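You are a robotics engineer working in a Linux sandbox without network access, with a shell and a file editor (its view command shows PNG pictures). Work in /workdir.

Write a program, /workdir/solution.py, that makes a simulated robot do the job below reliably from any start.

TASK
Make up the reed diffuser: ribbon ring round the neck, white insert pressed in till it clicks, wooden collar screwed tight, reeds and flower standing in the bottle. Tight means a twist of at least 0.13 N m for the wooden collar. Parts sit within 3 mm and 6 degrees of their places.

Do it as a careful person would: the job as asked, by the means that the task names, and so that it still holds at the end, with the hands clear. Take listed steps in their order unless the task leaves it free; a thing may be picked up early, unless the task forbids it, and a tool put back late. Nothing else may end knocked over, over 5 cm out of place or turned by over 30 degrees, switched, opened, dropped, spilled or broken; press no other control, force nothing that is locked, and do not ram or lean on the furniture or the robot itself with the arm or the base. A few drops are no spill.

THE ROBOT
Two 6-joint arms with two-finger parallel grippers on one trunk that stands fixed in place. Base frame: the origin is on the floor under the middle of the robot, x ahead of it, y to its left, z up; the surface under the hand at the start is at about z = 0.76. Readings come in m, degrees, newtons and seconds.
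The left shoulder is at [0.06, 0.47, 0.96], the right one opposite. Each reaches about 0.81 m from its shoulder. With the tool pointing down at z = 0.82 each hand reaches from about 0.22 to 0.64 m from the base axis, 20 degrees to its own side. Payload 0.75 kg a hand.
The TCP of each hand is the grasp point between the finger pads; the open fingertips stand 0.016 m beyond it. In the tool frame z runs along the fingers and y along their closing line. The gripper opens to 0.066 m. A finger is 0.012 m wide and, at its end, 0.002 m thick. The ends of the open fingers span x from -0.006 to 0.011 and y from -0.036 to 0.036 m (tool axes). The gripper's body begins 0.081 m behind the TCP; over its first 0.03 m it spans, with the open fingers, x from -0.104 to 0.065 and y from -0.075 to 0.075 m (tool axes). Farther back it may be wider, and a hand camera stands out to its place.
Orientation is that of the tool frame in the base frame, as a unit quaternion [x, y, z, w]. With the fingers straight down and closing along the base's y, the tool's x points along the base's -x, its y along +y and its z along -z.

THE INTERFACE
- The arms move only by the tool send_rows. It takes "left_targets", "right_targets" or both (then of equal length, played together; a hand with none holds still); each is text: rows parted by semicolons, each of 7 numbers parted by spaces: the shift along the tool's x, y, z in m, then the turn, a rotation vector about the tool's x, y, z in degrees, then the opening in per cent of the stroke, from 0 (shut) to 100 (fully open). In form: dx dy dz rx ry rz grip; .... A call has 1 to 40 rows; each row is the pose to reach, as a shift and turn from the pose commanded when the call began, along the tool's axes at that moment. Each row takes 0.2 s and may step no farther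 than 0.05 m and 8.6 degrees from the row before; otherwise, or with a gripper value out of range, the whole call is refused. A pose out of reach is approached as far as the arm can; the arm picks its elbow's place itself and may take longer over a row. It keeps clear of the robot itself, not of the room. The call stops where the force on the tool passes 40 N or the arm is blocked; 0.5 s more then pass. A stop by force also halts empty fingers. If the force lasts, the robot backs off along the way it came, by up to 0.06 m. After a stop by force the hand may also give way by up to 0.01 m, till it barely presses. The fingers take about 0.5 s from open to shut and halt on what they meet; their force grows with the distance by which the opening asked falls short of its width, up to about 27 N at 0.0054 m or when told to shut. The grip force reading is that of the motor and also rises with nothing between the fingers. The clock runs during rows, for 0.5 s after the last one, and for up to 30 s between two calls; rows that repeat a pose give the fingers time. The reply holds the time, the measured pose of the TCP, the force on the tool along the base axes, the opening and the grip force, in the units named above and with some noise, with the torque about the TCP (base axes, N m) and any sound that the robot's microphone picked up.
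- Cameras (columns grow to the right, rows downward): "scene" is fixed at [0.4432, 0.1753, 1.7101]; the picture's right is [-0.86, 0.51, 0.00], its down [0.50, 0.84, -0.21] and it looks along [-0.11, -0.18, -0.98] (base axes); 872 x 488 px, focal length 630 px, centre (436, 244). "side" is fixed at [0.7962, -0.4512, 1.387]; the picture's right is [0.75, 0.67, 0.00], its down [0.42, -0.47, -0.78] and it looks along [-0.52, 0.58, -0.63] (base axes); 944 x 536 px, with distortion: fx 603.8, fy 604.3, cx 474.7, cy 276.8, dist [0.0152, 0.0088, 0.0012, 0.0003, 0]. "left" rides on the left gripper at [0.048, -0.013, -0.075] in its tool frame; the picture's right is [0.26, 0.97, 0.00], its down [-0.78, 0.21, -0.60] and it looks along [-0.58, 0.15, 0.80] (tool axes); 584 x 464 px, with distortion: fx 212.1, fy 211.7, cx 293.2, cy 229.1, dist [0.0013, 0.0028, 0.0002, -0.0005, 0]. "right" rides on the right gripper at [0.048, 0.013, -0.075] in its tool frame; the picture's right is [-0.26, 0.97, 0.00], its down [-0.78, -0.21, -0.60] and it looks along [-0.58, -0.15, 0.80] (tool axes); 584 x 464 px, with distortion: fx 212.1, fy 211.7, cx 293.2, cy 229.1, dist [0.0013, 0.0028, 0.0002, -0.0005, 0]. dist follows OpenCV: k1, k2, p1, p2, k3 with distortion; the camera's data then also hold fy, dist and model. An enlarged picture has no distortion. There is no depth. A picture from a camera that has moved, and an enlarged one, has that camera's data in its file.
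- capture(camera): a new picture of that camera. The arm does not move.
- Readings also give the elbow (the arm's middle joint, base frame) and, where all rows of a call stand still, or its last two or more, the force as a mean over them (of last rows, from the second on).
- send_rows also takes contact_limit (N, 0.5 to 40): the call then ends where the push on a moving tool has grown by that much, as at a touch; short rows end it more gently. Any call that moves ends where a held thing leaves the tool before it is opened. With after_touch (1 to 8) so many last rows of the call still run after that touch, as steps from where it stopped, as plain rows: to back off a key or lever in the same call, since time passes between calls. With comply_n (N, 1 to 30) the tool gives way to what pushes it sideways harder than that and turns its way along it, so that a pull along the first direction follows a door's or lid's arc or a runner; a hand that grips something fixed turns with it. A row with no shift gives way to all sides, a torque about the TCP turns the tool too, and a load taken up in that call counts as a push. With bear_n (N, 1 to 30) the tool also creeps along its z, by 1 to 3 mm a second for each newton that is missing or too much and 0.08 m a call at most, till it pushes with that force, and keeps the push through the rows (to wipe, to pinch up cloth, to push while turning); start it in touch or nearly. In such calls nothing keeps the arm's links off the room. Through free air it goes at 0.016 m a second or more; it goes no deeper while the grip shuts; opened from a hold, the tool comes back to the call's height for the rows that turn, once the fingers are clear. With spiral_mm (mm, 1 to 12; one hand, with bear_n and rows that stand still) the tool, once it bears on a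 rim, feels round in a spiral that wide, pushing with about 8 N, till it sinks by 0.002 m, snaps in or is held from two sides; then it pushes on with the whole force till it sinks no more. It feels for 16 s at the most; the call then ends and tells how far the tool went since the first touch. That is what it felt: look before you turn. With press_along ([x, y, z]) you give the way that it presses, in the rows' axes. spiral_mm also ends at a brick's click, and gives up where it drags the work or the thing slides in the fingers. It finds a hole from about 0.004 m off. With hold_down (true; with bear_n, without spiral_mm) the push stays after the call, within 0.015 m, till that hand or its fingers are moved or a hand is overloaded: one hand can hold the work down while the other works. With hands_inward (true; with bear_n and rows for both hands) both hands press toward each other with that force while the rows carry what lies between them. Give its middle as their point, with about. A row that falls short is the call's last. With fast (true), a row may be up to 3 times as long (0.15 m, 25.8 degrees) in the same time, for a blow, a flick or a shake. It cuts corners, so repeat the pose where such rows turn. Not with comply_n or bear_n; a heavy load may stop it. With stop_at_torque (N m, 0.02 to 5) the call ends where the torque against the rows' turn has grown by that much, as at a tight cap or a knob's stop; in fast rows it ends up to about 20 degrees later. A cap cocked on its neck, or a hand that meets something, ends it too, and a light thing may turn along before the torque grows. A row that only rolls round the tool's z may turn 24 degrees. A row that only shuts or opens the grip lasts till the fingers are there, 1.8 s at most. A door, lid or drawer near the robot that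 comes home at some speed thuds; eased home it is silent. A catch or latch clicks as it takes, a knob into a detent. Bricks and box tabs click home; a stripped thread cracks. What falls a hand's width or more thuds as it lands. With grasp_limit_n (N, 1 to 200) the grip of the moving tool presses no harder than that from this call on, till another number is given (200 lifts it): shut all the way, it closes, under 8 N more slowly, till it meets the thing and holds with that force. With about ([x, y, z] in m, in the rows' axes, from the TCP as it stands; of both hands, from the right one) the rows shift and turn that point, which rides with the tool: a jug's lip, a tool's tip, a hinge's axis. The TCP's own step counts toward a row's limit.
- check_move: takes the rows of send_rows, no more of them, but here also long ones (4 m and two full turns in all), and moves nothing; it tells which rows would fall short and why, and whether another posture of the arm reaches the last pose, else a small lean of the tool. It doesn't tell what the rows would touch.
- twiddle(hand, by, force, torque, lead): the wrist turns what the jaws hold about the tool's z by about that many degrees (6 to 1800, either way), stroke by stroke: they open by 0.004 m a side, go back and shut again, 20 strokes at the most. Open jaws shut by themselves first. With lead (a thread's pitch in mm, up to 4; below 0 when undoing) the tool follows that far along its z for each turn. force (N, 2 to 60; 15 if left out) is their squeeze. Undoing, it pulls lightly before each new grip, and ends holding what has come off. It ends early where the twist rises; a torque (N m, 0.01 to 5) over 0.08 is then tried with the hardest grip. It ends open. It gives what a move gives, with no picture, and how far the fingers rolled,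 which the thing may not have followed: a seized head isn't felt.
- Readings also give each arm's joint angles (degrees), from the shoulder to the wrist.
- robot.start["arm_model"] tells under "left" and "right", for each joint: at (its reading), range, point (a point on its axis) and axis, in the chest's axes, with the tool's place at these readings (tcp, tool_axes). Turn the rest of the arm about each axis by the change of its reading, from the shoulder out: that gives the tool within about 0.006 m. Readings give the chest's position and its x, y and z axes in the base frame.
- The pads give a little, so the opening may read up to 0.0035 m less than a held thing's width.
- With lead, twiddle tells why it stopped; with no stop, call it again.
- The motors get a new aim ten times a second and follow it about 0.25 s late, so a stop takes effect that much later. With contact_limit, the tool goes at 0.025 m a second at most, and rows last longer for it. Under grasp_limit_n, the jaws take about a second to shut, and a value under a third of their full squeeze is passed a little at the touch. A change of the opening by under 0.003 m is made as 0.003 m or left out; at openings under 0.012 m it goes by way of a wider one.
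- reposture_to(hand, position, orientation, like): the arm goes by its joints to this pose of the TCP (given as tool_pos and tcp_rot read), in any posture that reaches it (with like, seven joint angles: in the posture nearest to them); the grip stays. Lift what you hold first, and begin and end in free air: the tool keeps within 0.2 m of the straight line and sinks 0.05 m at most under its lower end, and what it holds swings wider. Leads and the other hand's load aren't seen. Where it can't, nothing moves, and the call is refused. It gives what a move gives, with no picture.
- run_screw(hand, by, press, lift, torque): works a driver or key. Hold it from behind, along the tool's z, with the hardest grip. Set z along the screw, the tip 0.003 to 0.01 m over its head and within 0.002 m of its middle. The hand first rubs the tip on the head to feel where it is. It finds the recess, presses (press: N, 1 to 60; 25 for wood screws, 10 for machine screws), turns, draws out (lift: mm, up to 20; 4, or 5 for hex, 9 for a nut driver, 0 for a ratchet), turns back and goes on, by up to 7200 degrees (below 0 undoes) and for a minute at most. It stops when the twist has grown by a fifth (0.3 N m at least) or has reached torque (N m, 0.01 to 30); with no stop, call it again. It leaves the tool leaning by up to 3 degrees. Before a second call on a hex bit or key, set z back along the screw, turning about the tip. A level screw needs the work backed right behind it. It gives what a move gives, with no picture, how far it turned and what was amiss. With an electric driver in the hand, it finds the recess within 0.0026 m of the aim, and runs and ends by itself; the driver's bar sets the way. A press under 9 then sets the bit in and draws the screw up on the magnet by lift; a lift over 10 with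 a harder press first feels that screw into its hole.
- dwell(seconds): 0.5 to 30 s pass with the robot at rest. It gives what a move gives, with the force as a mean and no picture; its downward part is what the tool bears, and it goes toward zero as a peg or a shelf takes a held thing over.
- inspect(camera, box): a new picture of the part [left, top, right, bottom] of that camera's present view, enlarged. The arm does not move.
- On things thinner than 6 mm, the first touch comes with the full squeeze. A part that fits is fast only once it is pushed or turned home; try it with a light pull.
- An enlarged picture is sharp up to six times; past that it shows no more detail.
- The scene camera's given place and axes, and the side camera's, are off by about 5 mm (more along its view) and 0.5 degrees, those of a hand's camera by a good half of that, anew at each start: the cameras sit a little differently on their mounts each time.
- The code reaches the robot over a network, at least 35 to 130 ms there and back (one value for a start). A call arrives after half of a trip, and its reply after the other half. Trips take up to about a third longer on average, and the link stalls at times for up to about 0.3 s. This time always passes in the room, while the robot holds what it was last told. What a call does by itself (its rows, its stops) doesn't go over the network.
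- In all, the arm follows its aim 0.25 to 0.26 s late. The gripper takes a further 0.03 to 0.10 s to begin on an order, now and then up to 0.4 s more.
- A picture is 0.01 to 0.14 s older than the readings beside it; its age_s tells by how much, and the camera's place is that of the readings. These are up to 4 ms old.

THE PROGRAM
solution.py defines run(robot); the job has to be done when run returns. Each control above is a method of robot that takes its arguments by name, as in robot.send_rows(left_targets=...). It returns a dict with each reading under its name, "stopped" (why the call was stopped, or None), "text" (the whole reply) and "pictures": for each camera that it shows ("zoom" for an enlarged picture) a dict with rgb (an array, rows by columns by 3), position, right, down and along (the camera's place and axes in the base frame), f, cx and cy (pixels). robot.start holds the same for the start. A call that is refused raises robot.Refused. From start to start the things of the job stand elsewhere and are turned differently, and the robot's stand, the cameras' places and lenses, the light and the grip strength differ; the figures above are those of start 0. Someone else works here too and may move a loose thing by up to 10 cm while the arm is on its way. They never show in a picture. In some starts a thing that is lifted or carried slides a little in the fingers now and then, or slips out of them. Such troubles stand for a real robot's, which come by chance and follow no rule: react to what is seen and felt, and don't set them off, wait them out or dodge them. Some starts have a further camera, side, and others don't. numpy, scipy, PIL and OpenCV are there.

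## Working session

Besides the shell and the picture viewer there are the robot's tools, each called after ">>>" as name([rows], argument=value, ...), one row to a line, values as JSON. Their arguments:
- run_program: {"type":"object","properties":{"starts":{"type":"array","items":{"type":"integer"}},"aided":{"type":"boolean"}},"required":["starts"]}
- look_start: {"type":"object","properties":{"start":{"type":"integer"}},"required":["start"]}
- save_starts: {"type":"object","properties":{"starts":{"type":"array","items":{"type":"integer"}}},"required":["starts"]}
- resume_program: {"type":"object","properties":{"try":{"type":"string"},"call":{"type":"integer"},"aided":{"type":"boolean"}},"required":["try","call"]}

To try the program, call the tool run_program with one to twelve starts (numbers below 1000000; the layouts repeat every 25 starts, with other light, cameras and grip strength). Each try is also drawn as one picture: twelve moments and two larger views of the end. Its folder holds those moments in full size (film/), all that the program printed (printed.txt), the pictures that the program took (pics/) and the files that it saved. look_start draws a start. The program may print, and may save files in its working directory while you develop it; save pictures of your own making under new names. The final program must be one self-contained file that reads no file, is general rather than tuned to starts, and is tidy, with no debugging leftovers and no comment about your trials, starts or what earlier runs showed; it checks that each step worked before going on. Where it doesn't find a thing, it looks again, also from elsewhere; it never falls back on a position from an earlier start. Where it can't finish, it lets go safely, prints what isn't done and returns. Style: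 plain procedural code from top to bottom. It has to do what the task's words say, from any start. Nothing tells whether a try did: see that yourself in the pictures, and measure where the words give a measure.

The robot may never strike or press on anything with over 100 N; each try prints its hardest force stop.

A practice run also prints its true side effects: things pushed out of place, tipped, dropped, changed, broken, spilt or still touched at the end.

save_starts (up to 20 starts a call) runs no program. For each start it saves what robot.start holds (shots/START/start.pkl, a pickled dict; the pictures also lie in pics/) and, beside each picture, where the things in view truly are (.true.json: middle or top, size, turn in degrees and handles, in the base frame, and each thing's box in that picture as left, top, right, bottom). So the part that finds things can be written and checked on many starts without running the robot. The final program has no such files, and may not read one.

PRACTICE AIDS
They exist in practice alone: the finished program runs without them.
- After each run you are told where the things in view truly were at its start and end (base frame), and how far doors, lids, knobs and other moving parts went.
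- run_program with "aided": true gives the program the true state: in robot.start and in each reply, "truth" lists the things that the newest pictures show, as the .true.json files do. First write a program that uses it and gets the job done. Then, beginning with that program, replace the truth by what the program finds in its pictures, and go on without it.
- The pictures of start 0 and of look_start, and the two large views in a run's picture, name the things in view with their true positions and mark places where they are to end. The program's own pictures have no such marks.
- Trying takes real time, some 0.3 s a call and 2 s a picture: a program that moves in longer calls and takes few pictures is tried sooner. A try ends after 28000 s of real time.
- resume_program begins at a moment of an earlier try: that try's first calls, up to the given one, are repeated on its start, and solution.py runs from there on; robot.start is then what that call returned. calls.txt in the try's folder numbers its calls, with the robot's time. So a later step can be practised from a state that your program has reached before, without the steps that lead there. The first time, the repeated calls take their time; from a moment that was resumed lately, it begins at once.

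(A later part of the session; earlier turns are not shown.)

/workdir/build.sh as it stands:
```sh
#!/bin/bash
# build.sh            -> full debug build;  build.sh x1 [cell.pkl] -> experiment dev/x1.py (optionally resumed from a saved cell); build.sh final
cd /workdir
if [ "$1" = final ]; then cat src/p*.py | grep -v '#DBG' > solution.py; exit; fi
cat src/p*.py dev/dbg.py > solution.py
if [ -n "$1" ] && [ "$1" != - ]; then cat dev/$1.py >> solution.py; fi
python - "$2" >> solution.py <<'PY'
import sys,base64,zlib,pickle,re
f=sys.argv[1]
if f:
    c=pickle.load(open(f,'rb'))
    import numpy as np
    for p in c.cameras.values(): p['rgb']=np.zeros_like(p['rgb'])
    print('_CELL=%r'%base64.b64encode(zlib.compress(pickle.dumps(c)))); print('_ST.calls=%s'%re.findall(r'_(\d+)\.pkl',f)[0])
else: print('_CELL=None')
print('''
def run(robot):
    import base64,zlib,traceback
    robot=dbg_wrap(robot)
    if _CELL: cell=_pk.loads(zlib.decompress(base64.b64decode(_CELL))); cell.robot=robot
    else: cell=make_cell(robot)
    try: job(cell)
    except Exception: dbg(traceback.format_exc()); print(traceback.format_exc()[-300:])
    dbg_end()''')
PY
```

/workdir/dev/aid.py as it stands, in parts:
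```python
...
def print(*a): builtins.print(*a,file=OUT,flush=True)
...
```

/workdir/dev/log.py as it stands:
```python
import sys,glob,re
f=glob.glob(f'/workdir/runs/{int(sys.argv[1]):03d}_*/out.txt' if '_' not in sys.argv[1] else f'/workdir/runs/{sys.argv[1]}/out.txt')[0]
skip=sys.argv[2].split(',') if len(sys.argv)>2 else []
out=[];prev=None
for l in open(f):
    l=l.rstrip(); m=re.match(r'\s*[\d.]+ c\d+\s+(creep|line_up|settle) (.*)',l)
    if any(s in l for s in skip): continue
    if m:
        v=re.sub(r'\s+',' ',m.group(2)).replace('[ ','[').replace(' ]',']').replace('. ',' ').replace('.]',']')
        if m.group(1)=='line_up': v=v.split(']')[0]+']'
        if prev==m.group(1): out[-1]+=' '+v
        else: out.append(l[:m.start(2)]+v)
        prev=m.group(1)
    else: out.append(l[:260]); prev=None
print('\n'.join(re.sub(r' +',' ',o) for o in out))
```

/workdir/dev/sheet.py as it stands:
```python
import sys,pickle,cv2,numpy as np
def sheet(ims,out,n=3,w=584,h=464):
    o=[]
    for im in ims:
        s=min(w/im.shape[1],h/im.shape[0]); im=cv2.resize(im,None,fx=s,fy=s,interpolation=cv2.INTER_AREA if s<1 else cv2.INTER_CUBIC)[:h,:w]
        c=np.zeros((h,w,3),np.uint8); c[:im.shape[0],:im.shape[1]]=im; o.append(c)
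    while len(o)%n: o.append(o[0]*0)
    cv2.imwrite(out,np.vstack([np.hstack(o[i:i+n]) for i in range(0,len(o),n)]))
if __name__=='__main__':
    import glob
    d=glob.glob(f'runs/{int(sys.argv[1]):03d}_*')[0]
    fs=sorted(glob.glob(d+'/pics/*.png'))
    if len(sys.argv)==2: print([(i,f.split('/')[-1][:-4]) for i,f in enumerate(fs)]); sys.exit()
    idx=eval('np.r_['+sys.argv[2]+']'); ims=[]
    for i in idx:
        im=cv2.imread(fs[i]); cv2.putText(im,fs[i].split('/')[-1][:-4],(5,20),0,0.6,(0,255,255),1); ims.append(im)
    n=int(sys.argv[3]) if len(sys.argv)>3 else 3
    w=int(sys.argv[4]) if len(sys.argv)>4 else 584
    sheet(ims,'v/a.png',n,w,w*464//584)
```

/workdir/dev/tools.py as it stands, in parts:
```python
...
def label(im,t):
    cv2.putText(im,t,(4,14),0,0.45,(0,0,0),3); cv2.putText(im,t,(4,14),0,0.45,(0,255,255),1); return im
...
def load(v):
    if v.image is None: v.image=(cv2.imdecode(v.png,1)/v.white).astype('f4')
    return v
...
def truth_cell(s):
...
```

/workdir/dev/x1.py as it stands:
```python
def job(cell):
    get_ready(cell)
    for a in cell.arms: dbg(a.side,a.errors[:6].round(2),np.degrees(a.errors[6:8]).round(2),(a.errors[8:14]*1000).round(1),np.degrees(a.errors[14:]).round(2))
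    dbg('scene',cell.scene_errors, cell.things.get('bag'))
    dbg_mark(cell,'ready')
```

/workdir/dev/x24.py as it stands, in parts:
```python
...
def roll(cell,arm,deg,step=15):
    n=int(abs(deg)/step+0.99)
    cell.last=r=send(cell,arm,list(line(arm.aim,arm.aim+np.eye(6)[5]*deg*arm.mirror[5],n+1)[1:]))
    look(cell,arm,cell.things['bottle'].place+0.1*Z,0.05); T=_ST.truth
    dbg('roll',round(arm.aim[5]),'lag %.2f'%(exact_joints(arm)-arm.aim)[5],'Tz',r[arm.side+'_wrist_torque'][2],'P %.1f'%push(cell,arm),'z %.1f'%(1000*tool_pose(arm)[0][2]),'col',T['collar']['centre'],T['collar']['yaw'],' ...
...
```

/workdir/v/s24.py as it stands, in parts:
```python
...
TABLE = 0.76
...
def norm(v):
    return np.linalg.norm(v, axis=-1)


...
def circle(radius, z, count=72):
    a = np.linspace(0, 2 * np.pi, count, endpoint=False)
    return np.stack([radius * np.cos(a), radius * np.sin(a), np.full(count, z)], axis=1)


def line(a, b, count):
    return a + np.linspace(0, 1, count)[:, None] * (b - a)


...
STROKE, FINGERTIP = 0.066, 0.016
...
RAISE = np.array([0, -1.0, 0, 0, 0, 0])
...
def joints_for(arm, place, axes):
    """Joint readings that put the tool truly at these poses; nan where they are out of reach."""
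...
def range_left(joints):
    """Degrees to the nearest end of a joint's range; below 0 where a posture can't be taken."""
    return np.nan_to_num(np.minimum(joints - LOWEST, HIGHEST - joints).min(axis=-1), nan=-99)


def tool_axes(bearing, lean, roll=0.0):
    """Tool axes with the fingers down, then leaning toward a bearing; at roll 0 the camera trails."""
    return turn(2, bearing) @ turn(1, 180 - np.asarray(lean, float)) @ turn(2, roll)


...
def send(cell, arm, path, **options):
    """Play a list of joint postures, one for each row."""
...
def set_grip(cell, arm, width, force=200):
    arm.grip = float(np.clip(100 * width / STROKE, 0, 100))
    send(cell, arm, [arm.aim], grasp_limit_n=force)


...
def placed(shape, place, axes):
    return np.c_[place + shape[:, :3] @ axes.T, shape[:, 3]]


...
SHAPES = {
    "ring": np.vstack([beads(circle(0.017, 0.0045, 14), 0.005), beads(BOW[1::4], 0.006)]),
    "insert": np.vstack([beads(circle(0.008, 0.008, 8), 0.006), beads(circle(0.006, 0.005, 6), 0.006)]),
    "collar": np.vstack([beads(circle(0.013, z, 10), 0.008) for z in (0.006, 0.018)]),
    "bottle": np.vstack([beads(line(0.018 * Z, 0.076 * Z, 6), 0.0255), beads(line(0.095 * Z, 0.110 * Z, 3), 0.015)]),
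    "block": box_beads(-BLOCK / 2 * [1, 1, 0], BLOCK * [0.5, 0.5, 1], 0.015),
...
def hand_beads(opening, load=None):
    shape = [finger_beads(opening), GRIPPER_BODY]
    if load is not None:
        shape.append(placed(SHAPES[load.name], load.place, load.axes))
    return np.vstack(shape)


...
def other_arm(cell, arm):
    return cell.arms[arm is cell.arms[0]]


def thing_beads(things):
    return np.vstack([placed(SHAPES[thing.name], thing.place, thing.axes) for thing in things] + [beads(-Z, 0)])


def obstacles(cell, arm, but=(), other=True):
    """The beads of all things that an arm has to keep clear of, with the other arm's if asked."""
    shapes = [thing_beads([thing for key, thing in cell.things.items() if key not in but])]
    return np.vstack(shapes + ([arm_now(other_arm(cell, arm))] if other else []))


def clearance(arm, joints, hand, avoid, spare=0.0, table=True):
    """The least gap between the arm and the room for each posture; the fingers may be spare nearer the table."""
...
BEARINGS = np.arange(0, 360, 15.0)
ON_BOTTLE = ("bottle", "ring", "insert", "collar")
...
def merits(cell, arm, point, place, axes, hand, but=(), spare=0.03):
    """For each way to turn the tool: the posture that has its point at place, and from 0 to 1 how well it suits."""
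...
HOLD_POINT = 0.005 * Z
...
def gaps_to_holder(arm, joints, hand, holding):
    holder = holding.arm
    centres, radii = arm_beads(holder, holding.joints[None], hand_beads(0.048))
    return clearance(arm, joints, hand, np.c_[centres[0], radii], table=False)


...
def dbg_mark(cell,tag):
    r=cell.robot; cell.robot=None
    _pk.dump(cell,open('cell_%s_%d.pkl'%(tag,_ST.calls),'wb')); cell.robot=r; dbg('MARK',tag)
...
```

```bash
cd /workdir && python dev/log.py 49 | cut -c1-150; ./build.sh x25 runs/048_start0/cell_hold_564.pkl
```

```text
 866.7 c634 J l aim [44.24 40.09 60.59 3.41 79.89 0. ] lag [-0.17 1.21 -0.37 0.1 -0.2 -0.27] p [435.3 85.6 885.8] F [-2.1 1.9 0.6] T [-0.06 -0.12 -0.0
 868.2 c635 J l aim [44.24 40.09 60.59 3.41 79.89 0. ] lag [-0.18 1.31 -0.57 0.02 0.3 -0.15] p [434.9 86.6 885.9] F [-3.2 2. 1.6] T [ 0.03 -0.1 -0.04]
 868.2 c635 MARK grip
 869.5 c637 roll -5 lag 0.31 Tz 0.04 P -0.5 z 885.9 col [0.435, 0.086, 0.878] -21.0 bot [0.435, 0.086] -72.0 0 rel 309.0
 870.8 c639 roll -10 lag 0.21 Tz 0.05 P -1.4 z 885.8 col [0.435, 0.086, 0.878] -26.0 bot [0.435, 0.086] -72.0 0 rel 314.0
 872.1 c641 roll -15 lag 0.15 Tz 0.06 P 1.8 z 885.6 col [0.435, 0.086, 0.878] -31.0 bot [0.435, 0.086] -72.0 0 rel 319.0
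 873.4 c643 roll -20 lag 0.22 Tz 0.03 P 1.5 z 885.8 col [0.435, 0.086, 0.878] -36.0 bot [0.435, 0.086] -72.0 0 rel 324.0
 874.7 c645 roll -25 lag 0.43 Tz 0.05 P 0.9 z 885.6 col [0.435, 0.086, 0.878] -41.0 bot [0.435, 0.086] -72.0 0 rel 329.0
 876.0 c647 roll -30 lag 0.35 Tz 0.03 P 8.3 z 885.5 col [0.435, 0.086, 0.878] -46.0 bot [0.435, 0.086] -72.0 0 rel 334.0
 877.3 c649 roll -35 lag 0.41 Tz 0.04 P 1.1 z 885.5 col [0.435, 0.086, 0.878] -51.0 bot [0.435, 0.086] -72.0 0 rel 339.0
 878.6 c651 roll -40 lag 0.50 Tz 0.05 P -1.0 z 885.4 col [0.435, 0.086, 0.878] -56.0 bot [0.435, 0.086] -72.0 0 rel 344.0
 879.9 c653 roll -45 lag 0.39 Tz 0.06 P 0.8 z 885.4 col [0.435, 0.086, 0.878] -61.0 bot [0.435, 0.086] -72.0 0 rel 349.0
 881.2 c655 roll -50 lag 0.17 Tz 0.04 P -0.1 z 885.3 col [0.435, 0.086, 0.877] -66.0 bot [0.435, 0.086] -72.0 0 rel 354.0
 882.5 c657 roll -55 lag 0.17 Tz 0.03 P -0.2 z 885.5 col [0.435, 0.086, 0.877] -71.0 bot [0.435, 0.086] -72.0 0 rel 359.0
 883.8 c659 roll -60 lag 0.18 Tz 0.05 P -1.0 z 885.6 col [0.435, 0.086, 0.877] -76.0 bot [0.435, 0.086] -72.0 0 rel 4.0
 885.1 c661 roll -65 lag 0.33 Tz 0.07 P -1.2 z 885.1 col [0.435, 0.086, 0.877] -81.0 bot [0.435, 0.086] -72.0 0 rel 9.0
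 886.4 c663 roll -70 lag 0.08 Tz 0.07 P 2.7 z 885.1 col [0.435, 0.086, 0.877] -87.0 bot [0.435, 0.086] -72.0 0 rel 15.0
 887.7 c665 roll -75 lag 0.25 Tz 0.05 P 3.3 z 885.3 col [0.435, 0.086, 0.877] -91.0 bot [0.435, 0.086] -72.0 0 rel 19.0
 889.0 c667 roll -80 lag 0.25 Tz 0.04 P 3.9 z 885.2 col [0.435, 0.086, 0.877] -96.0 bot [0.435, 0.086] -72.0 0 rel 24.0
 890.3 c669 roll -85 lag 0.24 Tz 0.02 P 3.2 z 885.2 col [0.435, 0.086, 0.877] -101.0 bot [0.435, 0.086] -72.0 0 rel 29.0
 891.6 c671 roll -90 lag 0.13 Tz 0.01 P 4.4 z 885.2 col [0.435, 0.086, 0.877] -107.0 bot [0.435, 0.086] -72.0 0 rel 35.0
 893.0 c673 roll -95 lag 0.36 Tz 0.02 P 6.2 z 885.0 col [0.435, 0.086, 0.877] -111.0 bot [0.435, 0.086] -72.0 0 rel 39.0
 894.3 c675 roll -100 lag 0.08 Tz 0.03 P 4.9 z 884.7 col [0.435, 0.086, 0.877] -117.0 bot [0.435, 0.086] -72.0 0 rel 45.0
 895.7 c677 roll -105 lag 0.32 Tz 0.05 P -0.3 z 885.0 col [0.434, 0.087, 0.877] -121.0 bot [0.434, 0.087] -71.0 0 rel 50.0
 897.0 c679 roll -110 lag 0.12 Tz 0.02 P -1.3 z 884.7 col [0.433, 0.087, 0.877] -127.0 bot [0.433, 0.087] -71.0 0 rel 56.0
 898.3 c681 roll -115 lag 0.17 Tz 0.01 P -0.7 z 884.8 col [0.433, 0.087, 0.877] -132.0 bot [0.433, 0.087] -71.0 0 rel 61.0
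 899.6 c683 roll -120 lag 0.18 Tz 0.05 P -1.0 z 884.9 col [0.433, 0.087, 0.877] -137.0 bot [0.433, 0.087] -71.0 0 rel 66.0
 900.9 c685 roll -125 lag 0.23 Tz 0.03 P -0.8 z 884.7 col [0.433, 0.087, 0.877] -142.0 bot [0.433, 0.087] -71.0 0 rel 71.0
 902.2 c687 roll -130 lag 0.26 Tz 0.05 P -1.1 z 884.6 col [0.433, 0.087, 0.877] -147.0 bot [0.433, 0.087] -71.0 0 rel 76.0
 903.5 c689 roll -135 lag 0.26 Tz 0.05 P -1.2 z 884.6 col [0.433, 0.088, 0.877] -152.0 bot [0.433, 0.087] -71.0 0 rel 81.0
 904.8 c691 roll -140 lag 0.13 Tz 0.05 P 0.2 z 884.7 col [0.433, 0.088, 0.877] -157.0 bot [0.433, 0.087] -71.0 0 rel 86.0
 906.1 c693 roll -145 lag 0.08 Tz 0.03 P 1.3 z 884.9 col [0.433, 0.088, 0.877] -162.0 bot [0.433, 0.088] -71.0 0 rel 91.0
 907.4 c695 roll -150 lag 0.17 Tz 0.05 P 0.3 z 884.4 col [0.433, 0.087, 0.877] -167.0 bot [0.433, 0.087] -71.0 0 rel 96.0
 908.7 c697 roll -155 lag 0.36 Tz 0.0 P 2.8 z 884.6 col [0.433, 0.087, 0.877] -172.0 bot [0.433, 0.087] -71.0 0 rel 101.0
 910.0 c699 roll -160 lag 0.20 Tz 0.02 P 2.4 z 884.5 col [0.433, 0.088, 0.877] -177.0 bot [0.433, 0.087] -71.0 0 rel 106.0
 910.0 c699 MARK turned
```

>>> resume_program(try="048_start0", call=564, aided=true)

```text
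start 0: the program ran to its end; ended at 833 s after 19 calls; force stops 0; side effects: rd bottle is still touched; picture: runs/050_start0/film.png
truly, at the start (base frame, m): diffuser bottle middle [0.439, 0.083, 0.819], turned -46.0 degrees; ribbon ring middle [0.516, -0.139, 0.764], turned -17.0 degrees; reed middle [0.389, -0.047, 0.859], turned -90.0 degrees; reed middle [0.389, -0.123, 0.859], turned -90.0 degrees; reed middle [0.441, -0.047, 0.859], turned -90.0 degrees; wood flower middle [0.302, -0.114, 0.765], turned 39.0 degrees; neck insert middle [0.497, 0.21, 0.766], turned -7.0 degrees; wooden collar middle [0.338, 0.009, 0.772], turned 29.0 degrees; reed block middle [0.415, -0.085, 0.777], turned -90.0 degrees; 25 dollar hang tag middle [0.338, 0.287, 0.76], turned 177.0 degrees; 35 dollar hang tag middle [0.395, 0.287, 0.76], turned 180.0 degrees; 50 dollar hang tag middle [0.452, 0.287, 0.76], turned -177.0 degrees; fern gift bow middle [0.703, 0.191, 0.986], turned -88.0 degrees; fern gift bag front handle middle [0.721, 0.195, 1.003], turned -88.0 degrees; fern gift bag back handle middle [0.767, 0.2, 1.009], turned -90.0 degrees; bottle cap middle [0.744, 0.234, 0.914], turned -83.0 degrees
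truly, at the end (base frame, m): diffuser bottle middle [0.436, 0.085, 0.819], turned -71.0 degrees; ribbon ring middle [0.433, 0.084, 0.857], turned -62.0 degrees; reed middle [0.389, -0.047, 0.859], turned -90.0 degrees; reed middle [0.389, -0.123, 0.859], turned -90.0 degrees; reed middle [0.441, -0.047, 0.859], turned -90.0 degrees; wood flower middle [0.302, -0.114, 0.765], turned 39.0 degrees; neck insert middle [0.435, 0.085, 0.874], turned -56.0 degrees; wooden collar middle [0.435, 0.085, 0.879], turned 59.0 degrees; reed block middle [0.415, -0.085, 0.777], turned -90.0 degrees; 50 dollar hang tag middle [0.452, 0.287, 0.76], turned -177.0 degrees; 35 dollar hang tag middle [0.395, 0.287, 0.76], turned 180.0 degrees; 25 dollar hang tag middle [0.338, 0.287, 0.76], turned 177.0 degrees; packed bath pouf middle [0.696, 0.217, 0.815], turned -86.0 degrees; fern gift bow middle [0.703, 0.191, 0.986], turned -88.0 degrees; clear cap middle [0.75, 0.159, 0.934], turned -85.0 degrees; fern gift bag middle [0.736, 0.201, 0.861]
```

```bash
cd /workdir && python dev/log.py 50 | cut -c1-170
```

```text
 0.0 c564 travel left 0 2 [ 44. 38. 58. 3. 81. -61.] [0.221 0.024]
 813.6 c565 J l aim [ 44.14 38.12 57.9 3.35 80.53 -61.31] lag [-0.17 0.95 0.17 0.39 0.11 -0.04] p [441.3 80.1 918. ] F [-10. 9. -1.1] T [0.02 0.02 0.02] o 0.0518
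 813.6 c566 0.9186046511627907
 813.6 c566 CMP collar [ 1. -1.5 -0.3] 1.1 0
 813.6 c566 line_up [-3.2 2.3 -0]
 815.0 c567 J l aim [ 44.14 38.12 57.9 3.54 81.62 -61.31] lag [-0.1 1.22 -0.36 -0.22 -0.31 -0.15] p [441.5 80.8 918.2] F [-0.3 0.3 0.5] T [-0.08 -0.15 0. ] o 0.0518
 815.0 c567 line_up [-3 1.6 -0]
 816.4 c568 J l aim [ 44.14 38.12 57.9 3.82 82.53 -61.31] lag [-0.1 1.33 -0.47 -0.12 -0.02 0.1 ] p [437.9 82.7 917.5] F [-5.7 5.9 -2. ] T [-0.12 -0.18 -0.01] o 0.0518
 816.4 c568 line_up [0.7 -0.2 -0]
 818.2 c569 J l aim [ 44.25 38.12 60.58 3.46 79.52 -61.4 ] lag [-0.08 1.37 -0.77 -0.07 -0.17 -0.06] p [438.5 81.9 904.9] F [ 2.9 -2.1 1.1] T [-0.09 -0.14 -0.02] o 0.0518
 818.2 c569 line_up [-1 1.5 -0]
 819.5 c570 J l aim [ 44.25 38.12 60.58 3.4 79.82 -61.4 ] lag [ 0.01 1.38 -0.34 0.03 -0.43 0. ] p [436.4 82.6 902.6] F [ 3.5 -3.5 0.7] T [-0.05 -0.18 0.02] o 0.0518
 819.5 c570 line_up [1 0.9 -0]
 820.7 c571 J l aim [ 44.25 38.12 60.58 3.22 79.81 -61.4 ] lag [-0.01 1.4 -0.35 -0.17 -0.27 -0.01] p [437.1 84. 902.4] F [ 0.9 -0.5 -0.5] T [-0.05 -0.13 -0.02] o 0.0518
 820.7 c571 line_up [0.3 -0.5 -0]
 822.3 c572 J l aim [ 44.25 38.12 60.58 3.22 79.81 -61.4 ] lag [-0.71 1.33 -1.07 -0.15 -0.26 -0.46] p [444. 86.4 906.8] F [ 8.4 -5.5 7.3] T [ 0.01 -0.05 -0.04] o 0.0511
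 823.1 c573 J l aim [ 44.25 38.12 60.58 3.22 79.81 -61.4 ] lag [-0.69 1.3 -1.01 -0.15 -0.29 -0.45] p [443.8 86.4 906.8] F [ 8.8 -6.1 7.1] T [ 0.06 -0.03 -0.05] o 0.0511
 823.9 c574 J l aim [ 44.25 38.12 60.58 3.22 79.81 -61.4 ] lag [-0.71 1.28 -0.98 -0.14 -0.3 -0.46] p [443.8 86.5 906.8] F [ 8.4 -6.4 7.8] T [ 0.11 -0.02 -0.04] o 0.0511
 824.7 c575 J l aim [ 44.25 38.12 60.58 3.22 79.81 -61.4 ] lag [-0.75 1.26 -0.94 -0.03 -0.31 -0.43] p [443.7 86.6 906.8] F [ 9. -6.9 7.6] T [ 0.07 -0.01 -0.09] o 0.0511
 826.3 c576 J l aim [ 44.25 38.12 60.58 3.22 79.81 -61.4 ] lag [ 0.03 1.3 -0.86 -0.24 -0.02 0.14] p [438. 82.9 906. ] F [ 1.2 -1.8 1.6] T [-0.09 -0.21 0. ] o 0.0518
 827.1 c577 J l aim [ 44.25 38.12 60.58 3.22 79.81 -61.4 ] lag [-0.02 1.25 -0.52 0.08 -0.04 0.12] p [436.6 83.4 904.6] F [ 3. -3.5 2.1] T [ 0.09 0.04 -0.01] o 0.0518
 827.9 c578 J l aim [ 44.25 38.12 60.58 3.22 79.81 -61.4 ] lag [-0.02 1.23 -0.43 0.07 -0.1 0.12] p [436.5 83.5 904.4] F [ 3.9 -2.8 3. ] T [0.11 0.05 0. ] o 0.0518
 828.7 c579 J l aim [ 44.25 38.12 60.58 3.22 79.81 -61.4 ] lag [-0.02 1.32 -0.55 0.06 0.05 0.12] p [436.5 83.6 904.2] F [ 3.6 -2.5 2.1] T [0.12 0.03 0.04] o 0.0518
 830.4 c580 J l aim [ 44.25 38.12 60.58 3.22 79.81 -61.4 ] lag [-0.37 1.26 -0.77 0. -0.03 -0.06] p [439.9 85.2 905.9] F [ 2. -1.3 2. ] T [-0.06 -0.17 -0.01] o 0.0518
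 831.2 c581 J l aim [ 44.25 38.12 60.58 3.22 79.81 -61.4 ] lag [-0.21 1.24 -0.54 0.1 -0.1 -0.08] p [438.1 84.4 904.9] F [ 2.4 -2.4 2.5] T [-0.05 -0.14 0.01] o 0.0518
 832.0 c582 J l aim [ 44.25 38.12 60.58 3.22 79.81 -61.4 ] lag [-0.21 1.31 -0.63 0.08 0.04 -0.07] p [438. 84.5 904.7] F [ 3.1 -1.9 1.7] T [-0.02 -0.14 -0.01] o 0.0518
 832.8 c583 J l aim [ 44.25 38.12 60.58 3.22 79.81 -61.4 ] lag [-0.19 1.28 -0.55 0.08 -0.03 -0.06] p [437.8 84.5 904.5] F [ 2.4 -1.5 1.6] T [ 0.02 -0.1 -0.02] o 0.0518
```

```bash
cd /workdir; (cat dev/h_screw.py; cat <<'E'
def job(cell):
    arm,right=cell.arms
    for s in range(4):
        set_grip(cell,arm,0.05)
        send(cell,arm,list(line(arm.aim,np.r_[arm.aim[:5],0],9)[1:])); set_grip(cell,arm,0); dbg_mark(cell,'grip')
        for k in range(10):
            roll(cell,arm,16,2)
            if cell.last['left_wrist_torque'][2]>0.13: break
        else: continue
        break
    for k in range(12):
        if arm.aim[5]>-165: roll(cell,arm,3,1)
    dbg_mark(cell,'turned')
E
) > dev/x24.py; ./build.sh x24 runs/049_start0/cell_turned_699.pkl
```

```text
(no output)
```

>>> resume_program(try="049_start0", call=699, aided=true)

```text
start 0: the program ran to its end; ended at 961 s after 52 calls; force stops 0; side effects: rd bottle is still touched; rd collar is still touched; picture: runs/051_start0/film.png
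truly, at the start (base frame, m): diffuser bottle middle [0.439, 0.083, 0.819], turned -46.0 degrees; ribbon ring middle [0.516, -0.139, 0.764], turned -17.0 degrees; reed middle [0.389, -0.047, 0.859], turned -90.0 degrees; reed middle [0.389, -0.123, 0.859], turned -90.0 degrees; reed middle [0.441, -0.047, 0.859], turned -90.0 degrees; wood flower middle [0.302, -0.114, 0.765], turned 39.0 degrees; neck insert middle [0.497, 0.21, 0.766], turned -7.0 degrees; wooden collar middle [0.338, 0.009, 0.772], turned 29.0 degrees; reed block middle [0.415, -0.085, 0.777], turned -90.0 degrees; 25 dollar hang tag middle [0.338, 0.287, 0.76], turned 177.0 degrees; 35 dollar hang tag middle [0.395, 0.287, 0.76], turned 180.0 degrees; 50 dollar hang tag middle [0.452, 0.287, 0.76], turned -177.0 degrees; fern gift bow middle [0.703, 0.191, 0.986], turned -88.0 degrees; fern gift bag front handle middle [0.721, 0.195, 1.003], turned -88.0 degrees; fern gift bag back handle middle [0.767, 0.2, 1.009], turned -90.0 degrees; bottle cap middle [0.744, 0.234, 0.914], turned -83.0 degrees
truly, at the end (base frame, m): diffuser bottle middle [0.433, 0.087, 0.819], turned -66.0 degrees; ribbon ring middle [0.431, 0.086, 0.857], turned -74.0 degrees; reed middle [0.389, -0.047, 0.859], turned -90.0 degrees; reed middle [0.389, -0.123, 0.859], turned -90.0 degrees; reed middle [0.441, -0.047, 0.859], turned -90.0 degrees; wood flower middle [0.302, -0.114, 0.765], turned 39.0 degrees; neck insert middle [0.433, 0.087, 0.874], turned -35.0 degrees; wooden collar middle [0.433, 0.087, 0.875], turned -20.0 degrees; reed block middle [0.415, -0.085, 0.777], turned -90.0 degrees; 50 dollar hang tag middle [0.452, 0.287, 0.76], turned -177.0 degrees; 35 dollar hang tag middle [0.395, 0.287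, 0.76], turned 180.0 degrees; 25 dollar hang tag middle [0.338, 0.287, 0.76], turned 177.0 degrees; packed bath pouf middle [0.696, 0.217, 0.815], turned -86.0 degrees; fern gift bow middle [0.703, 0.191, 0.986], turned -88.0 degrees; fern gift bag middle [0.736, 0.201, 0.861]; body mist bottle middle [0.75, 0.159, 0.855], turned -85.0 degrees
```

```bash
cd /workdir && python dev/log.py 51 | sed -e 's/col \[[^,]*,[^,]*,/z/; s/bot \[[^]]*\]/b/' | cut -c1-150
```

```text
 915.3 c702 MARK grip
 917.5 c704 roll -16 lag 0.46 Tz 0.06 P 2.7 z 883.6 z 0.876] 163.0 b -66.0 0 rel 131.0
 919.8 c706 roll -32 lag 0.24 Tz 0.02 P 1.4 z 883.5 z 0.876] 147.0 b -66.0 0 rel 147.0
 922.1 c708 roll -48 lag 0.26 Tz 0.06 P -0.5 z 883.4 z 0.876] 132.0 b -66.0 0 rel 162.0
 924.4 c710 roll -64 lag 0.28 Tz 0.07 P 0.3 z 883.5 z 0.876] 116.0 b -66.0 0 rel 178.0
 926.7 c712 roll -80 lag 0.31 Tz 0.06 P 0.2 z 883.3 z 0.876] 100.0 b -66.0 0 rel 194.0
 929.0 c714 roll -96 lag 0.37 Tz 0.06 P 0.3 z 883.3 z 0.876] 84.0 b -66.0 0 rel 210.0
 931.3 c716 roll -112 lag 0.39 Tz 0.01 P 3.8 z 883.0 z 0.876] 68.0 b -66.0 0 rel 226.0
 933.6 c718 roll -128 lag 0.47 Tz 0.04 P 4.0 z 882.8 z 0.876] 52.0 b -66.0 0 rel 242.0
 935.9 c720 roll -144 lag 0.25 Tz 0.01 P 1.3 z 882.9 z 0.875] 36.0 b -66.0 0 rel 258.0
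 938.2 c722 roll -160 lag 0.42 Tz 0.05 P 0.5 z 882.6 z 0.875] 20.0 b -66.0 0 rel 274.0
 943.0 c725 MARK grip
 945.2 c727 roll -16 lag 0.53 Tz 0.14 P -0.9 z 882.8 z 0.875] 5.0 b -66.0 0 rel 289.0
 946.6 c729 roll -19 lag 0.76 Tz 0.1 P 2.6 z 882.8 z 0.875] 2.0 b -66.0 0 rel 292.0
 947.8 c731 roll -22 lag 0.99 Tz 0.14 P -0.2 z 882.7 z 0.875] -1.0 b -66.0 0 rel 295.0
 949.1 c733 roll -25 lag 0.86 Tz 0.21 P -1.0 z 882.8 z 0.875] -4.0 b -66.0 0 rel 298.0
 950.5 c735 roll -28 lag 1.16 Tz 0.2 P 0.9 z 882.5 z 0.875] -6.0 b -66.0 0 rel 300.0
 951.8 c737 roll -31 lag 1.12 Tz 0.19 P 1.0 z 882.7 z 0.875] -9.0 b -66.0 0 rel 303.0
 953.1 c739 roll -34 lag 0.38 Tz 0.05 P 1.3 z 882.4 z 0.875] -9.0 b -66.0 0 rel 303.0
 954.4 c741 roll -37 lag 0.56 Tz 0.08 P 2.8 z 882.5 z 0.875] -9.0 b -66.0 0 rel 303.0
 955.6 c743 roll -40 lag 1.43 Tz 0.22 P 0.8 z 882.5 z 0.875] -9.0 b -66.0 0 rel 303.0
 957.0 c745 roll -43 lag 1.30 Tz 0.19 P 0.6 z 882.6 z 0.875] -12.0 b -66.0 0 rel 306.0
 958.3 c747 roll -46 lag 1.64 Tz 0.25 P 0.1 z 882.6 z 0.875] -14.0 b -66.0 0 rel 308.0
 959.6 c749 roll -49 lag 1.68 Tz 0.21 P 1.4 z 882.4 z 0.875] -17.0 b -66.0 0 rel 311.0
 960.9 c751 roll -52 lag 1.38 Tz 0.26 P 0.3 z 882.4 z 0.875] -20.0 b -66.0 0 rel 314.0
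 960.9 c751 MARK turned
```

```bash
cd /workdir; (cat dev/h_screw.py; cat <<'E'
def job(cell):
    arm,right=cell.arms
    for k in range(19): roll(cell,arm,6,2)
    for k in range(8): roll(cell,arm,-4,2)
    dbg_mark(cell,'turned')
E
) > dev/x24.py; ./build.sh x24 runs/051_start0/cell_turned_751.pkl
```

```text
(no output)
```

>>> resume_program(try="051_start0", call=751, aided=true)

```text
start 0: the program ran to its end; ended at 997 s after 54 calls; force stops 0; side effects: rd bottle is still touched; rd collar is still touched; picture: runs/052_start0/film.png
truly, at the start (base frame, m): diffuser bottle middle [0.439, 0.083, 0.819], turned -46.0 degrees; ribbon ring middle [0.516, -0.139, 0.764], turned -17.0 degrees; reed middle [0.389, -0.047, 0.859], turned -90.0 degrees; reed middle [0.389, -0.123, 0.859], turned -90.0 degrees; reed middle [0.441, -0.047, 0.859], turned -90.0 degrees; wood flower middle [0.302, -0.114, 0.765], turned 39.0 degrees; neck insert middle [0.497, 0.21, 0.766], turned -7.0 degrees; wooden collar middle [0.338, 0.009, 0.772], turned 29.0 degrees; reed block middle [0.415, -0.085, 0.777], turned -90.0 degrees; 25 dollar hang tag middle [0.338, 0.287, 0.76], turned 177.0 degrees; 35 dollar hang tag middle [0.395, 0.287, 0.76], turned 180.0 degrees; 50 dollar hang tag middle [0.452, 0.287, 0.76], turned -177.0 degrees; fern gift bow middle [0.703, 0.191, 0.986], turned -88.0 degrees; fern gift bag front handle middle [0.721, 0.195, 1.003], turned -88.0 degrees; fern gift bag back handle middle [0.767, 0.2, 1.009], turned -90.0 degrees; bottle cap middle [0.744, 0.234, 0.914], turned -83.0 degrees
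truly, at the end (base frame, m): diffuser bottle middle [0.423, 0.09, 0.82], turned -70.0 degrees; ribbon ring middle [0.418, 0.088, 0.858], turned -79.0 degrees; reed middle [0.389, -0.047, 0.859], turned -90.0 degrees; reed middle [0.389, -0.123, 0.859], turned -90.0 degrees; reed middle [0.441, -0.047, 0.859], turned -90.0 degrees; wood flower middle [0.302, -0.114, 0.765], turned 39.0 degrees; neck insert middle [0.42, 0.089, 0.875], turned -40.0 degrees; wooden collar middle [0.42, 0.088, 0.876], turned -24.0 degrees; reed block middle [0.415, -0.085, 0.777], turned -90.0 degrees; 35 dollar hang tag middle [0.395, 0.287, 0.76], turned 180.0 degrees; 50 dollar hang tag middle [0.452, 0.287, 0.76], turned -177.0 degrees; 25 dollar hang tag middle [0.338, 0.287, 0.76], turned 177.0 degrees; packed bath pouf middle [0.696, 0.217, 0.815], turned -86.0 degrees; fern gift bow middle [0.703, 0.191, 0.986], turned -88.0 degrees; fern gift bag middle [0.736, 0.201, 0.861]; body mist bottle middle [0.75, 0.159, 0.855], turned -85.0 degrees
```

```bash
cd /workdir && python dev/log.py 52 | sed -e 's/col \[[^,]*,[^,]*,/z/; s/bot \[[^]]*\]/b/' | cut -c1-150
```

```text
 962.2 c753 roll -58 lag 2.20 Tz 0.37 P 0.2 z 882.4 z 0.875] -23.0 b -69.0 0 rel 314.0
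 963.5 c755 roll -64 lag 2.67 Tz 0.4 P 0.2 z 882.4 z 0.875] -26.0 b -71.0 0 rel 315.0
 964.8 c757 roll -70 lag 2.02 Tz 0.32 P -1.6 z 882.5 z 0.875] -26.0 b -71.0 0 rel 315.0
 966.1 c759 roll -76 lag 0.61 Tz 0.09 P -1.1 z 882.5 z 0.875] -26.0 b -71.0 0 rel 315.0
 967.4 c761 roll -82 lag 1.72 Tz 0.28 P 0.8 z 882.3 z 0.875] -26.0 b -71.0 0 rel 315.0
 969.3 c763 roll -88 lag 1.35 Tz 0.26 P -0.0 z 882.6 z 0.875] -26.0 b -71.0 0 rel 315.0
 971.2 c765 roll -94 lag -0.56 Tz -0.05 P -0.7 z 882.5 z 0.875] -26.0 b -71.0 0 rel 315.0
 972.5 c767 roll -100 lag 0.18 Tz 0.06 P -0.9 z 882.6 z 0.875] -25.0 b -71.0 0 rel 314.0
 974.3 c769 roll -106 lag 0.32 Tz 0.02 P 0.3 z 882.6 z 0.875] -25.0 b -71.0 1 rel 314.0
 976.0 c770 TEXT left stopped in row 3 (left hand): the held thing left the tool; the commanded pose is now the measured one
 976.0 c771 roll -111 lag -0.05 Tz -0.08 P 2.7 z 882.7 z 0.876] -25.0 b -71.0 3 rel 314.0
 977.3 c773 roll -117 lag 0.49 Tz -0.01 P 3.8 z 882.5 z 0.876] -25.0 b -71.0 4 rel 314.0
 978.6 c775 roll -123 lag 0.61 Tz 0.02 P -0.8 z 882.9 z 0.876] -24.0 b -70.0 4 rel 314.0
 979.9 c777 roll -129 lag 0.73 Tz 0.02 P 2.6 z 882.7 z 0.876] -24.0 b -70.0 4 rel 314.0
 981.2 c779 roll -135 lag 0.69 Tz 0.07 P 1.8 z 883.0 z 0.876] -24.0 b -70.0 4 rel 314.0
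 982.5 c781 roll -141 lag 0.91 Tz 0.02 P -1.5 z 883.0 z 0.876] -24.0 b -70.0 4 rel 314.0
 983.8 c783 roll -147 lag 0.68 Tz 0.04 P -0.5 z 883.0 z 0.876] -24.0 b -70.0 4 rel 314.0
 985.1 c785 roll -153 lag 0.50 Tz 0.0 P -2.6 z 883.1 z 0.876] -24.0 b -70.0 4 rel 314.0
 986.4 c787 roll -159 lag 0.50 Tz 0.03 P 0.5 z 883.1 z 0.876] -24.0 b -70.0 4 rel 314.0
 987.8 c789 roll -165 lag 0.70 Tz -0.01 P 2.6 z 883.2 z 0.876] -24.0 b -70.0 4 rel 314.0
 988.9 c791 roll -161 lag -0.16 Tz -0.05 P 3.6 z 883.2 z 0.876] -24.0 b -70.0 4 rel 314.0
 990.0 c793 roll -157 lag -0.04 Tz -0.04 P 0.9 z 883.1 z 0.876] -24.0 b -70.0 4 rel 314.0
 991.1 c795 roll -153 lag -0.12 Tz -0.05 P -1.1 z 883.2 z 0.876] -24.0 b -70.0 4 rel 314.0
 992.2 c797 roll -149 lag -0.10 Tz -0.04 P 0.8 z 883.4 z 0.876] -24.0 b -70.0 3 rel 314.0
 993.3 c799 roll -145 lag -0.02 Tz 0.03 P -0.6 z 883.4 z 0.876] -24.0 b -70.0 3 rel 314.0
 994.4 c801 roll -141 lag 0.03 Tz -0.04 P -2.6 z 883.5 z 0.876] -24.0 b -70.0 3 rel 314.0
 995.5 c803 roll -137 lag 0.35 Tz 0.03 P -1.0 z 883.7 z 0.876] -24.0 b -70.0 3 rel 314.0
 996.8 c805 roll -133 lag 0.17 Tz -0.06 P 0.0 z 883.8 z 0.876] -24.0 b -70.0 3 rel 314.0
 996.8 c805 MARK turned
```

```bash
cd /workdir
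cat > dev/t5.py <<'E'
exec(open('/workdir/dev/tools.py').read())
import time,multiprocessing as mp
HOLDS=eval(sys.argv[1]); FORE=float(sys.argv[2]); REAL=int(sys.argv[3])
_ab=arm_beads
def arm_beads(arm,j,h):
    c,r=_ab(arm,j,h); r[-10:-3]=FORE; return c,r
def hold_plans(cell, arm, place):
    lean, roll, height, bearing = np.array([hold + (bearing,) for hold in HOLDS for bearing in np.arange(0, 360, 6)]).T
    axes, hand = tool_axes(bearing, lean, roll), hand_beads(STROKE)
    joints=joints_for(arm,place + height[:, None] * Z - axes @ HOLD_POINT,axes)
    avoid = obstacles(cell, arm, ON_BOTTLE, other=False); merit=np.minimum(range_left(joints)/6,1)
    for rise in (0,3,6,9):
        able = merit > 0
        merit[able] = np.minimum(merit[able], (clearance(arm, joints[able]+rise*RAISE, hand, avoid, table=False) - 0.004) / 0.016)
    return [Record(arm=arm, axes=axes[k], height=height[k], joints=joints[k], merit=merit[k]) for k in np.flatnonzero(merit > 0)]
def screw_merit(cell,arm,place):
    point, hand = 0.006 * Z, hand_beads(0.048)
    axes = tool_axes(BEARINGS, 0)
    joints, merit = merits(cell, arm, point, place + 0.119 * Z, axes, hand, ON_BOTTLE)
    order = np.argsort(joints[:, 5] * arm.mirror[5]); joints, merit = joints[order], merit[order]
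    if np.lib.stride_tricks.sliding_window_view(merit,5).min(axis=1).max()<=0: return 0
    best=0
    for h in sorted(hold_plans(cell, other_arm(cell, arm), place),key=lambda h:-h.merit)[:20]:
        if h.merit<=best: break
        both = np.minimum(merit, (gaps_to_holder(arm, joints, hand, h) - 0.002) / 0.012)
        best=max(best,min(np.lib.stride_tricks.sliding_window_view(both, 5).min(axis=1).max(),h.merit))
    return best
def one(s):
    cell=truth_cell(s); S=500; im=np.full((220,330,3),255,'u1'); P=lambda p:(int((0.33-p[1])*S),int((0.64-p[0])*S))
    TT=[t for f in glob.glob(f'/workdir/shots/{s}/pics/*.true.json') for t in json.load(open(f))['things']]
    R=np.array([t['centre'][:2] for t in TT if t['name']=='reed']); edge=min([t['centre'][0]-{'25':0,'35':0.057,'50':0.114}[t['name'][:2]] for t in TT if 'hang tag' in t['name']] or [0.3])-0.045
    if REAL:
        for k in range(4):
            if norm(R-cell.things[k].place[:2]).min()>0.01: del cell.things[k]
    b=cell.things['bottle'].place; good=[]; B=thing_beads([t for k,t in cell.things.items() if k!='bottle'])
    for x in np.arange(0.24,0.58,0.02):
        for y in np.arange(-0.24,0.25,0.02):
            p=np.array([x,y,TABLE])
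            if x<edge+0.04 or (norm(B[:,:2]-p[:2])-B[:,3]).min()<0.04: cv2.rectangle(im,P(p+0.009),P(p-0.009),(225,225,225),-1); continue
            m=[screw_merit(cell,a,p) for a in cell.arms]
            cv2.rectangle(im,P(p+0.009),P(p-0.009),(int(255-200*m[1]),int(255-60*max(m)),int(255-200*m[0])),-1)
            if max(m)>0.7: good.append(norm(p-b))
    for k,t in cell.things.items():
        for q in placed(SHAPES[t.name],t.place,t.axes): cv2.circle(im,P(q),max(int(q[3]*S),1),(0,0,255) if k in('bottle',0,1,2,3) else (0,0,0),1)
    t='%d here %.2f near %.2f n%d'%(s,max(screw_merit(cell,a,b) for a in cell.arms),min(good or [9]),len(good))
    return label(im,t),t
for lean,roll,h in HOLDS:
    B=placed(hand_beads(0.066),h*Z-tool_axes(0,lean,roll)@HOLD_POINT,tool_axes(0,lean,roll)); print(lean,roll,h,round((B[:,2]-B[:,3]).min(),3))
o=mp.Pool(2).map(one,range(20)); print(' | '.join(x[1] for x in o)); sheet([x[0] for x in o],'v/a.png',4,330,220)
E
export OMP_NUM_THREADS=1 OPENBLAS_NUM_THREADS=1; time python dev/t5.py "[(70,180,0.081),(65,180,0.070),(60,180,0.058),(55,180,0.046)]" 0.036 1;  python dev/t5.py "[(70,180,0.081),(65,180,0.070),(60,180,0.058),(55,180,0.046),(80,0,0.064),(72,0,0.05),(65,0,0.036)]" 0.036 1
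```

```text
70 180 0.081 0.011
65 180 0.07 0.013
60 180 0.058 0.014
55 180 0.046 0.016
0 here 0.38 near 9.00 n0 | 1 here 0.40 near 9.00 n0 | 2 here 0.45 near 9.00 n0 | 3 here 0.45 near 9.00 n0 | 4 here 0.38 near 9.00 n0 | 5 here 0.45 near 9.00 n0 | 6 here 0.45 near 9.00 n0 | 7 here 0.45 near 9.00 n0 | 8 here 0.43 near 9.00 n0 | 9 here 0.38 near 9.00 n0 | 10 here 0.00 near 9.00 n0 | 11 here 0.12 near 9.00 n0 | 12 here 0.45 near 9.00 n0 | 13 here 0.45 near 9.00 n0 | 14 here 0.00 near 9.00 n0 | 15 here 0.32 near 9.00 n0 | 16 here 0.31 near 9.00 n0 | 17 here 0.45 near 9.00 n0 | 18 here 0.00 near 9.00 n0 | 19 here 0.00 near 9.00 n0
70 180 0.081 0.011
65 180 0.07 0.013
60 180 0.058 0.014
55 180 0.046 0.016
80 0 0.064 0.014
72 0 0.05 0.014
65 0 0.036 0.013
0 here 1.00 near 0.00 n34 | 1 here 0.40 near 0.01 n63 | 2 here 0.75 near 0.02 n17 | 3 here 0.45 near 0.05 n20 | 4 here 0.92 near 0.03 n24 | 5 here 0.48 near 0.01 n15 | 6 here 0.45 near 0.02 n24 | 7 here 1.00 near 0.00 n36 | 8 here 0.43 near 0.05 n18 | 9 here 0.55 near 0.03 n40 | 10 here 0.00 near 0.07 n50 | 11 here 0.12 near 0.09 n12 | 12 here 0.45 near 0.10 n11 | 13 here 0.64 near 0.01 n44 | 14 here 0.00 near 0.14 n25 | 15 here 0.32 near 0.18 n23 | 16 here 0.31 near 9.00 n0 | 17 here 0.45 near 0.06 n28 | 18 here 0.00 near 9.00 n0 | 19 here 0.00 near 0.13 n42
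real	0m59.367s
user	1m40.600s
sys	0m11.816s
```

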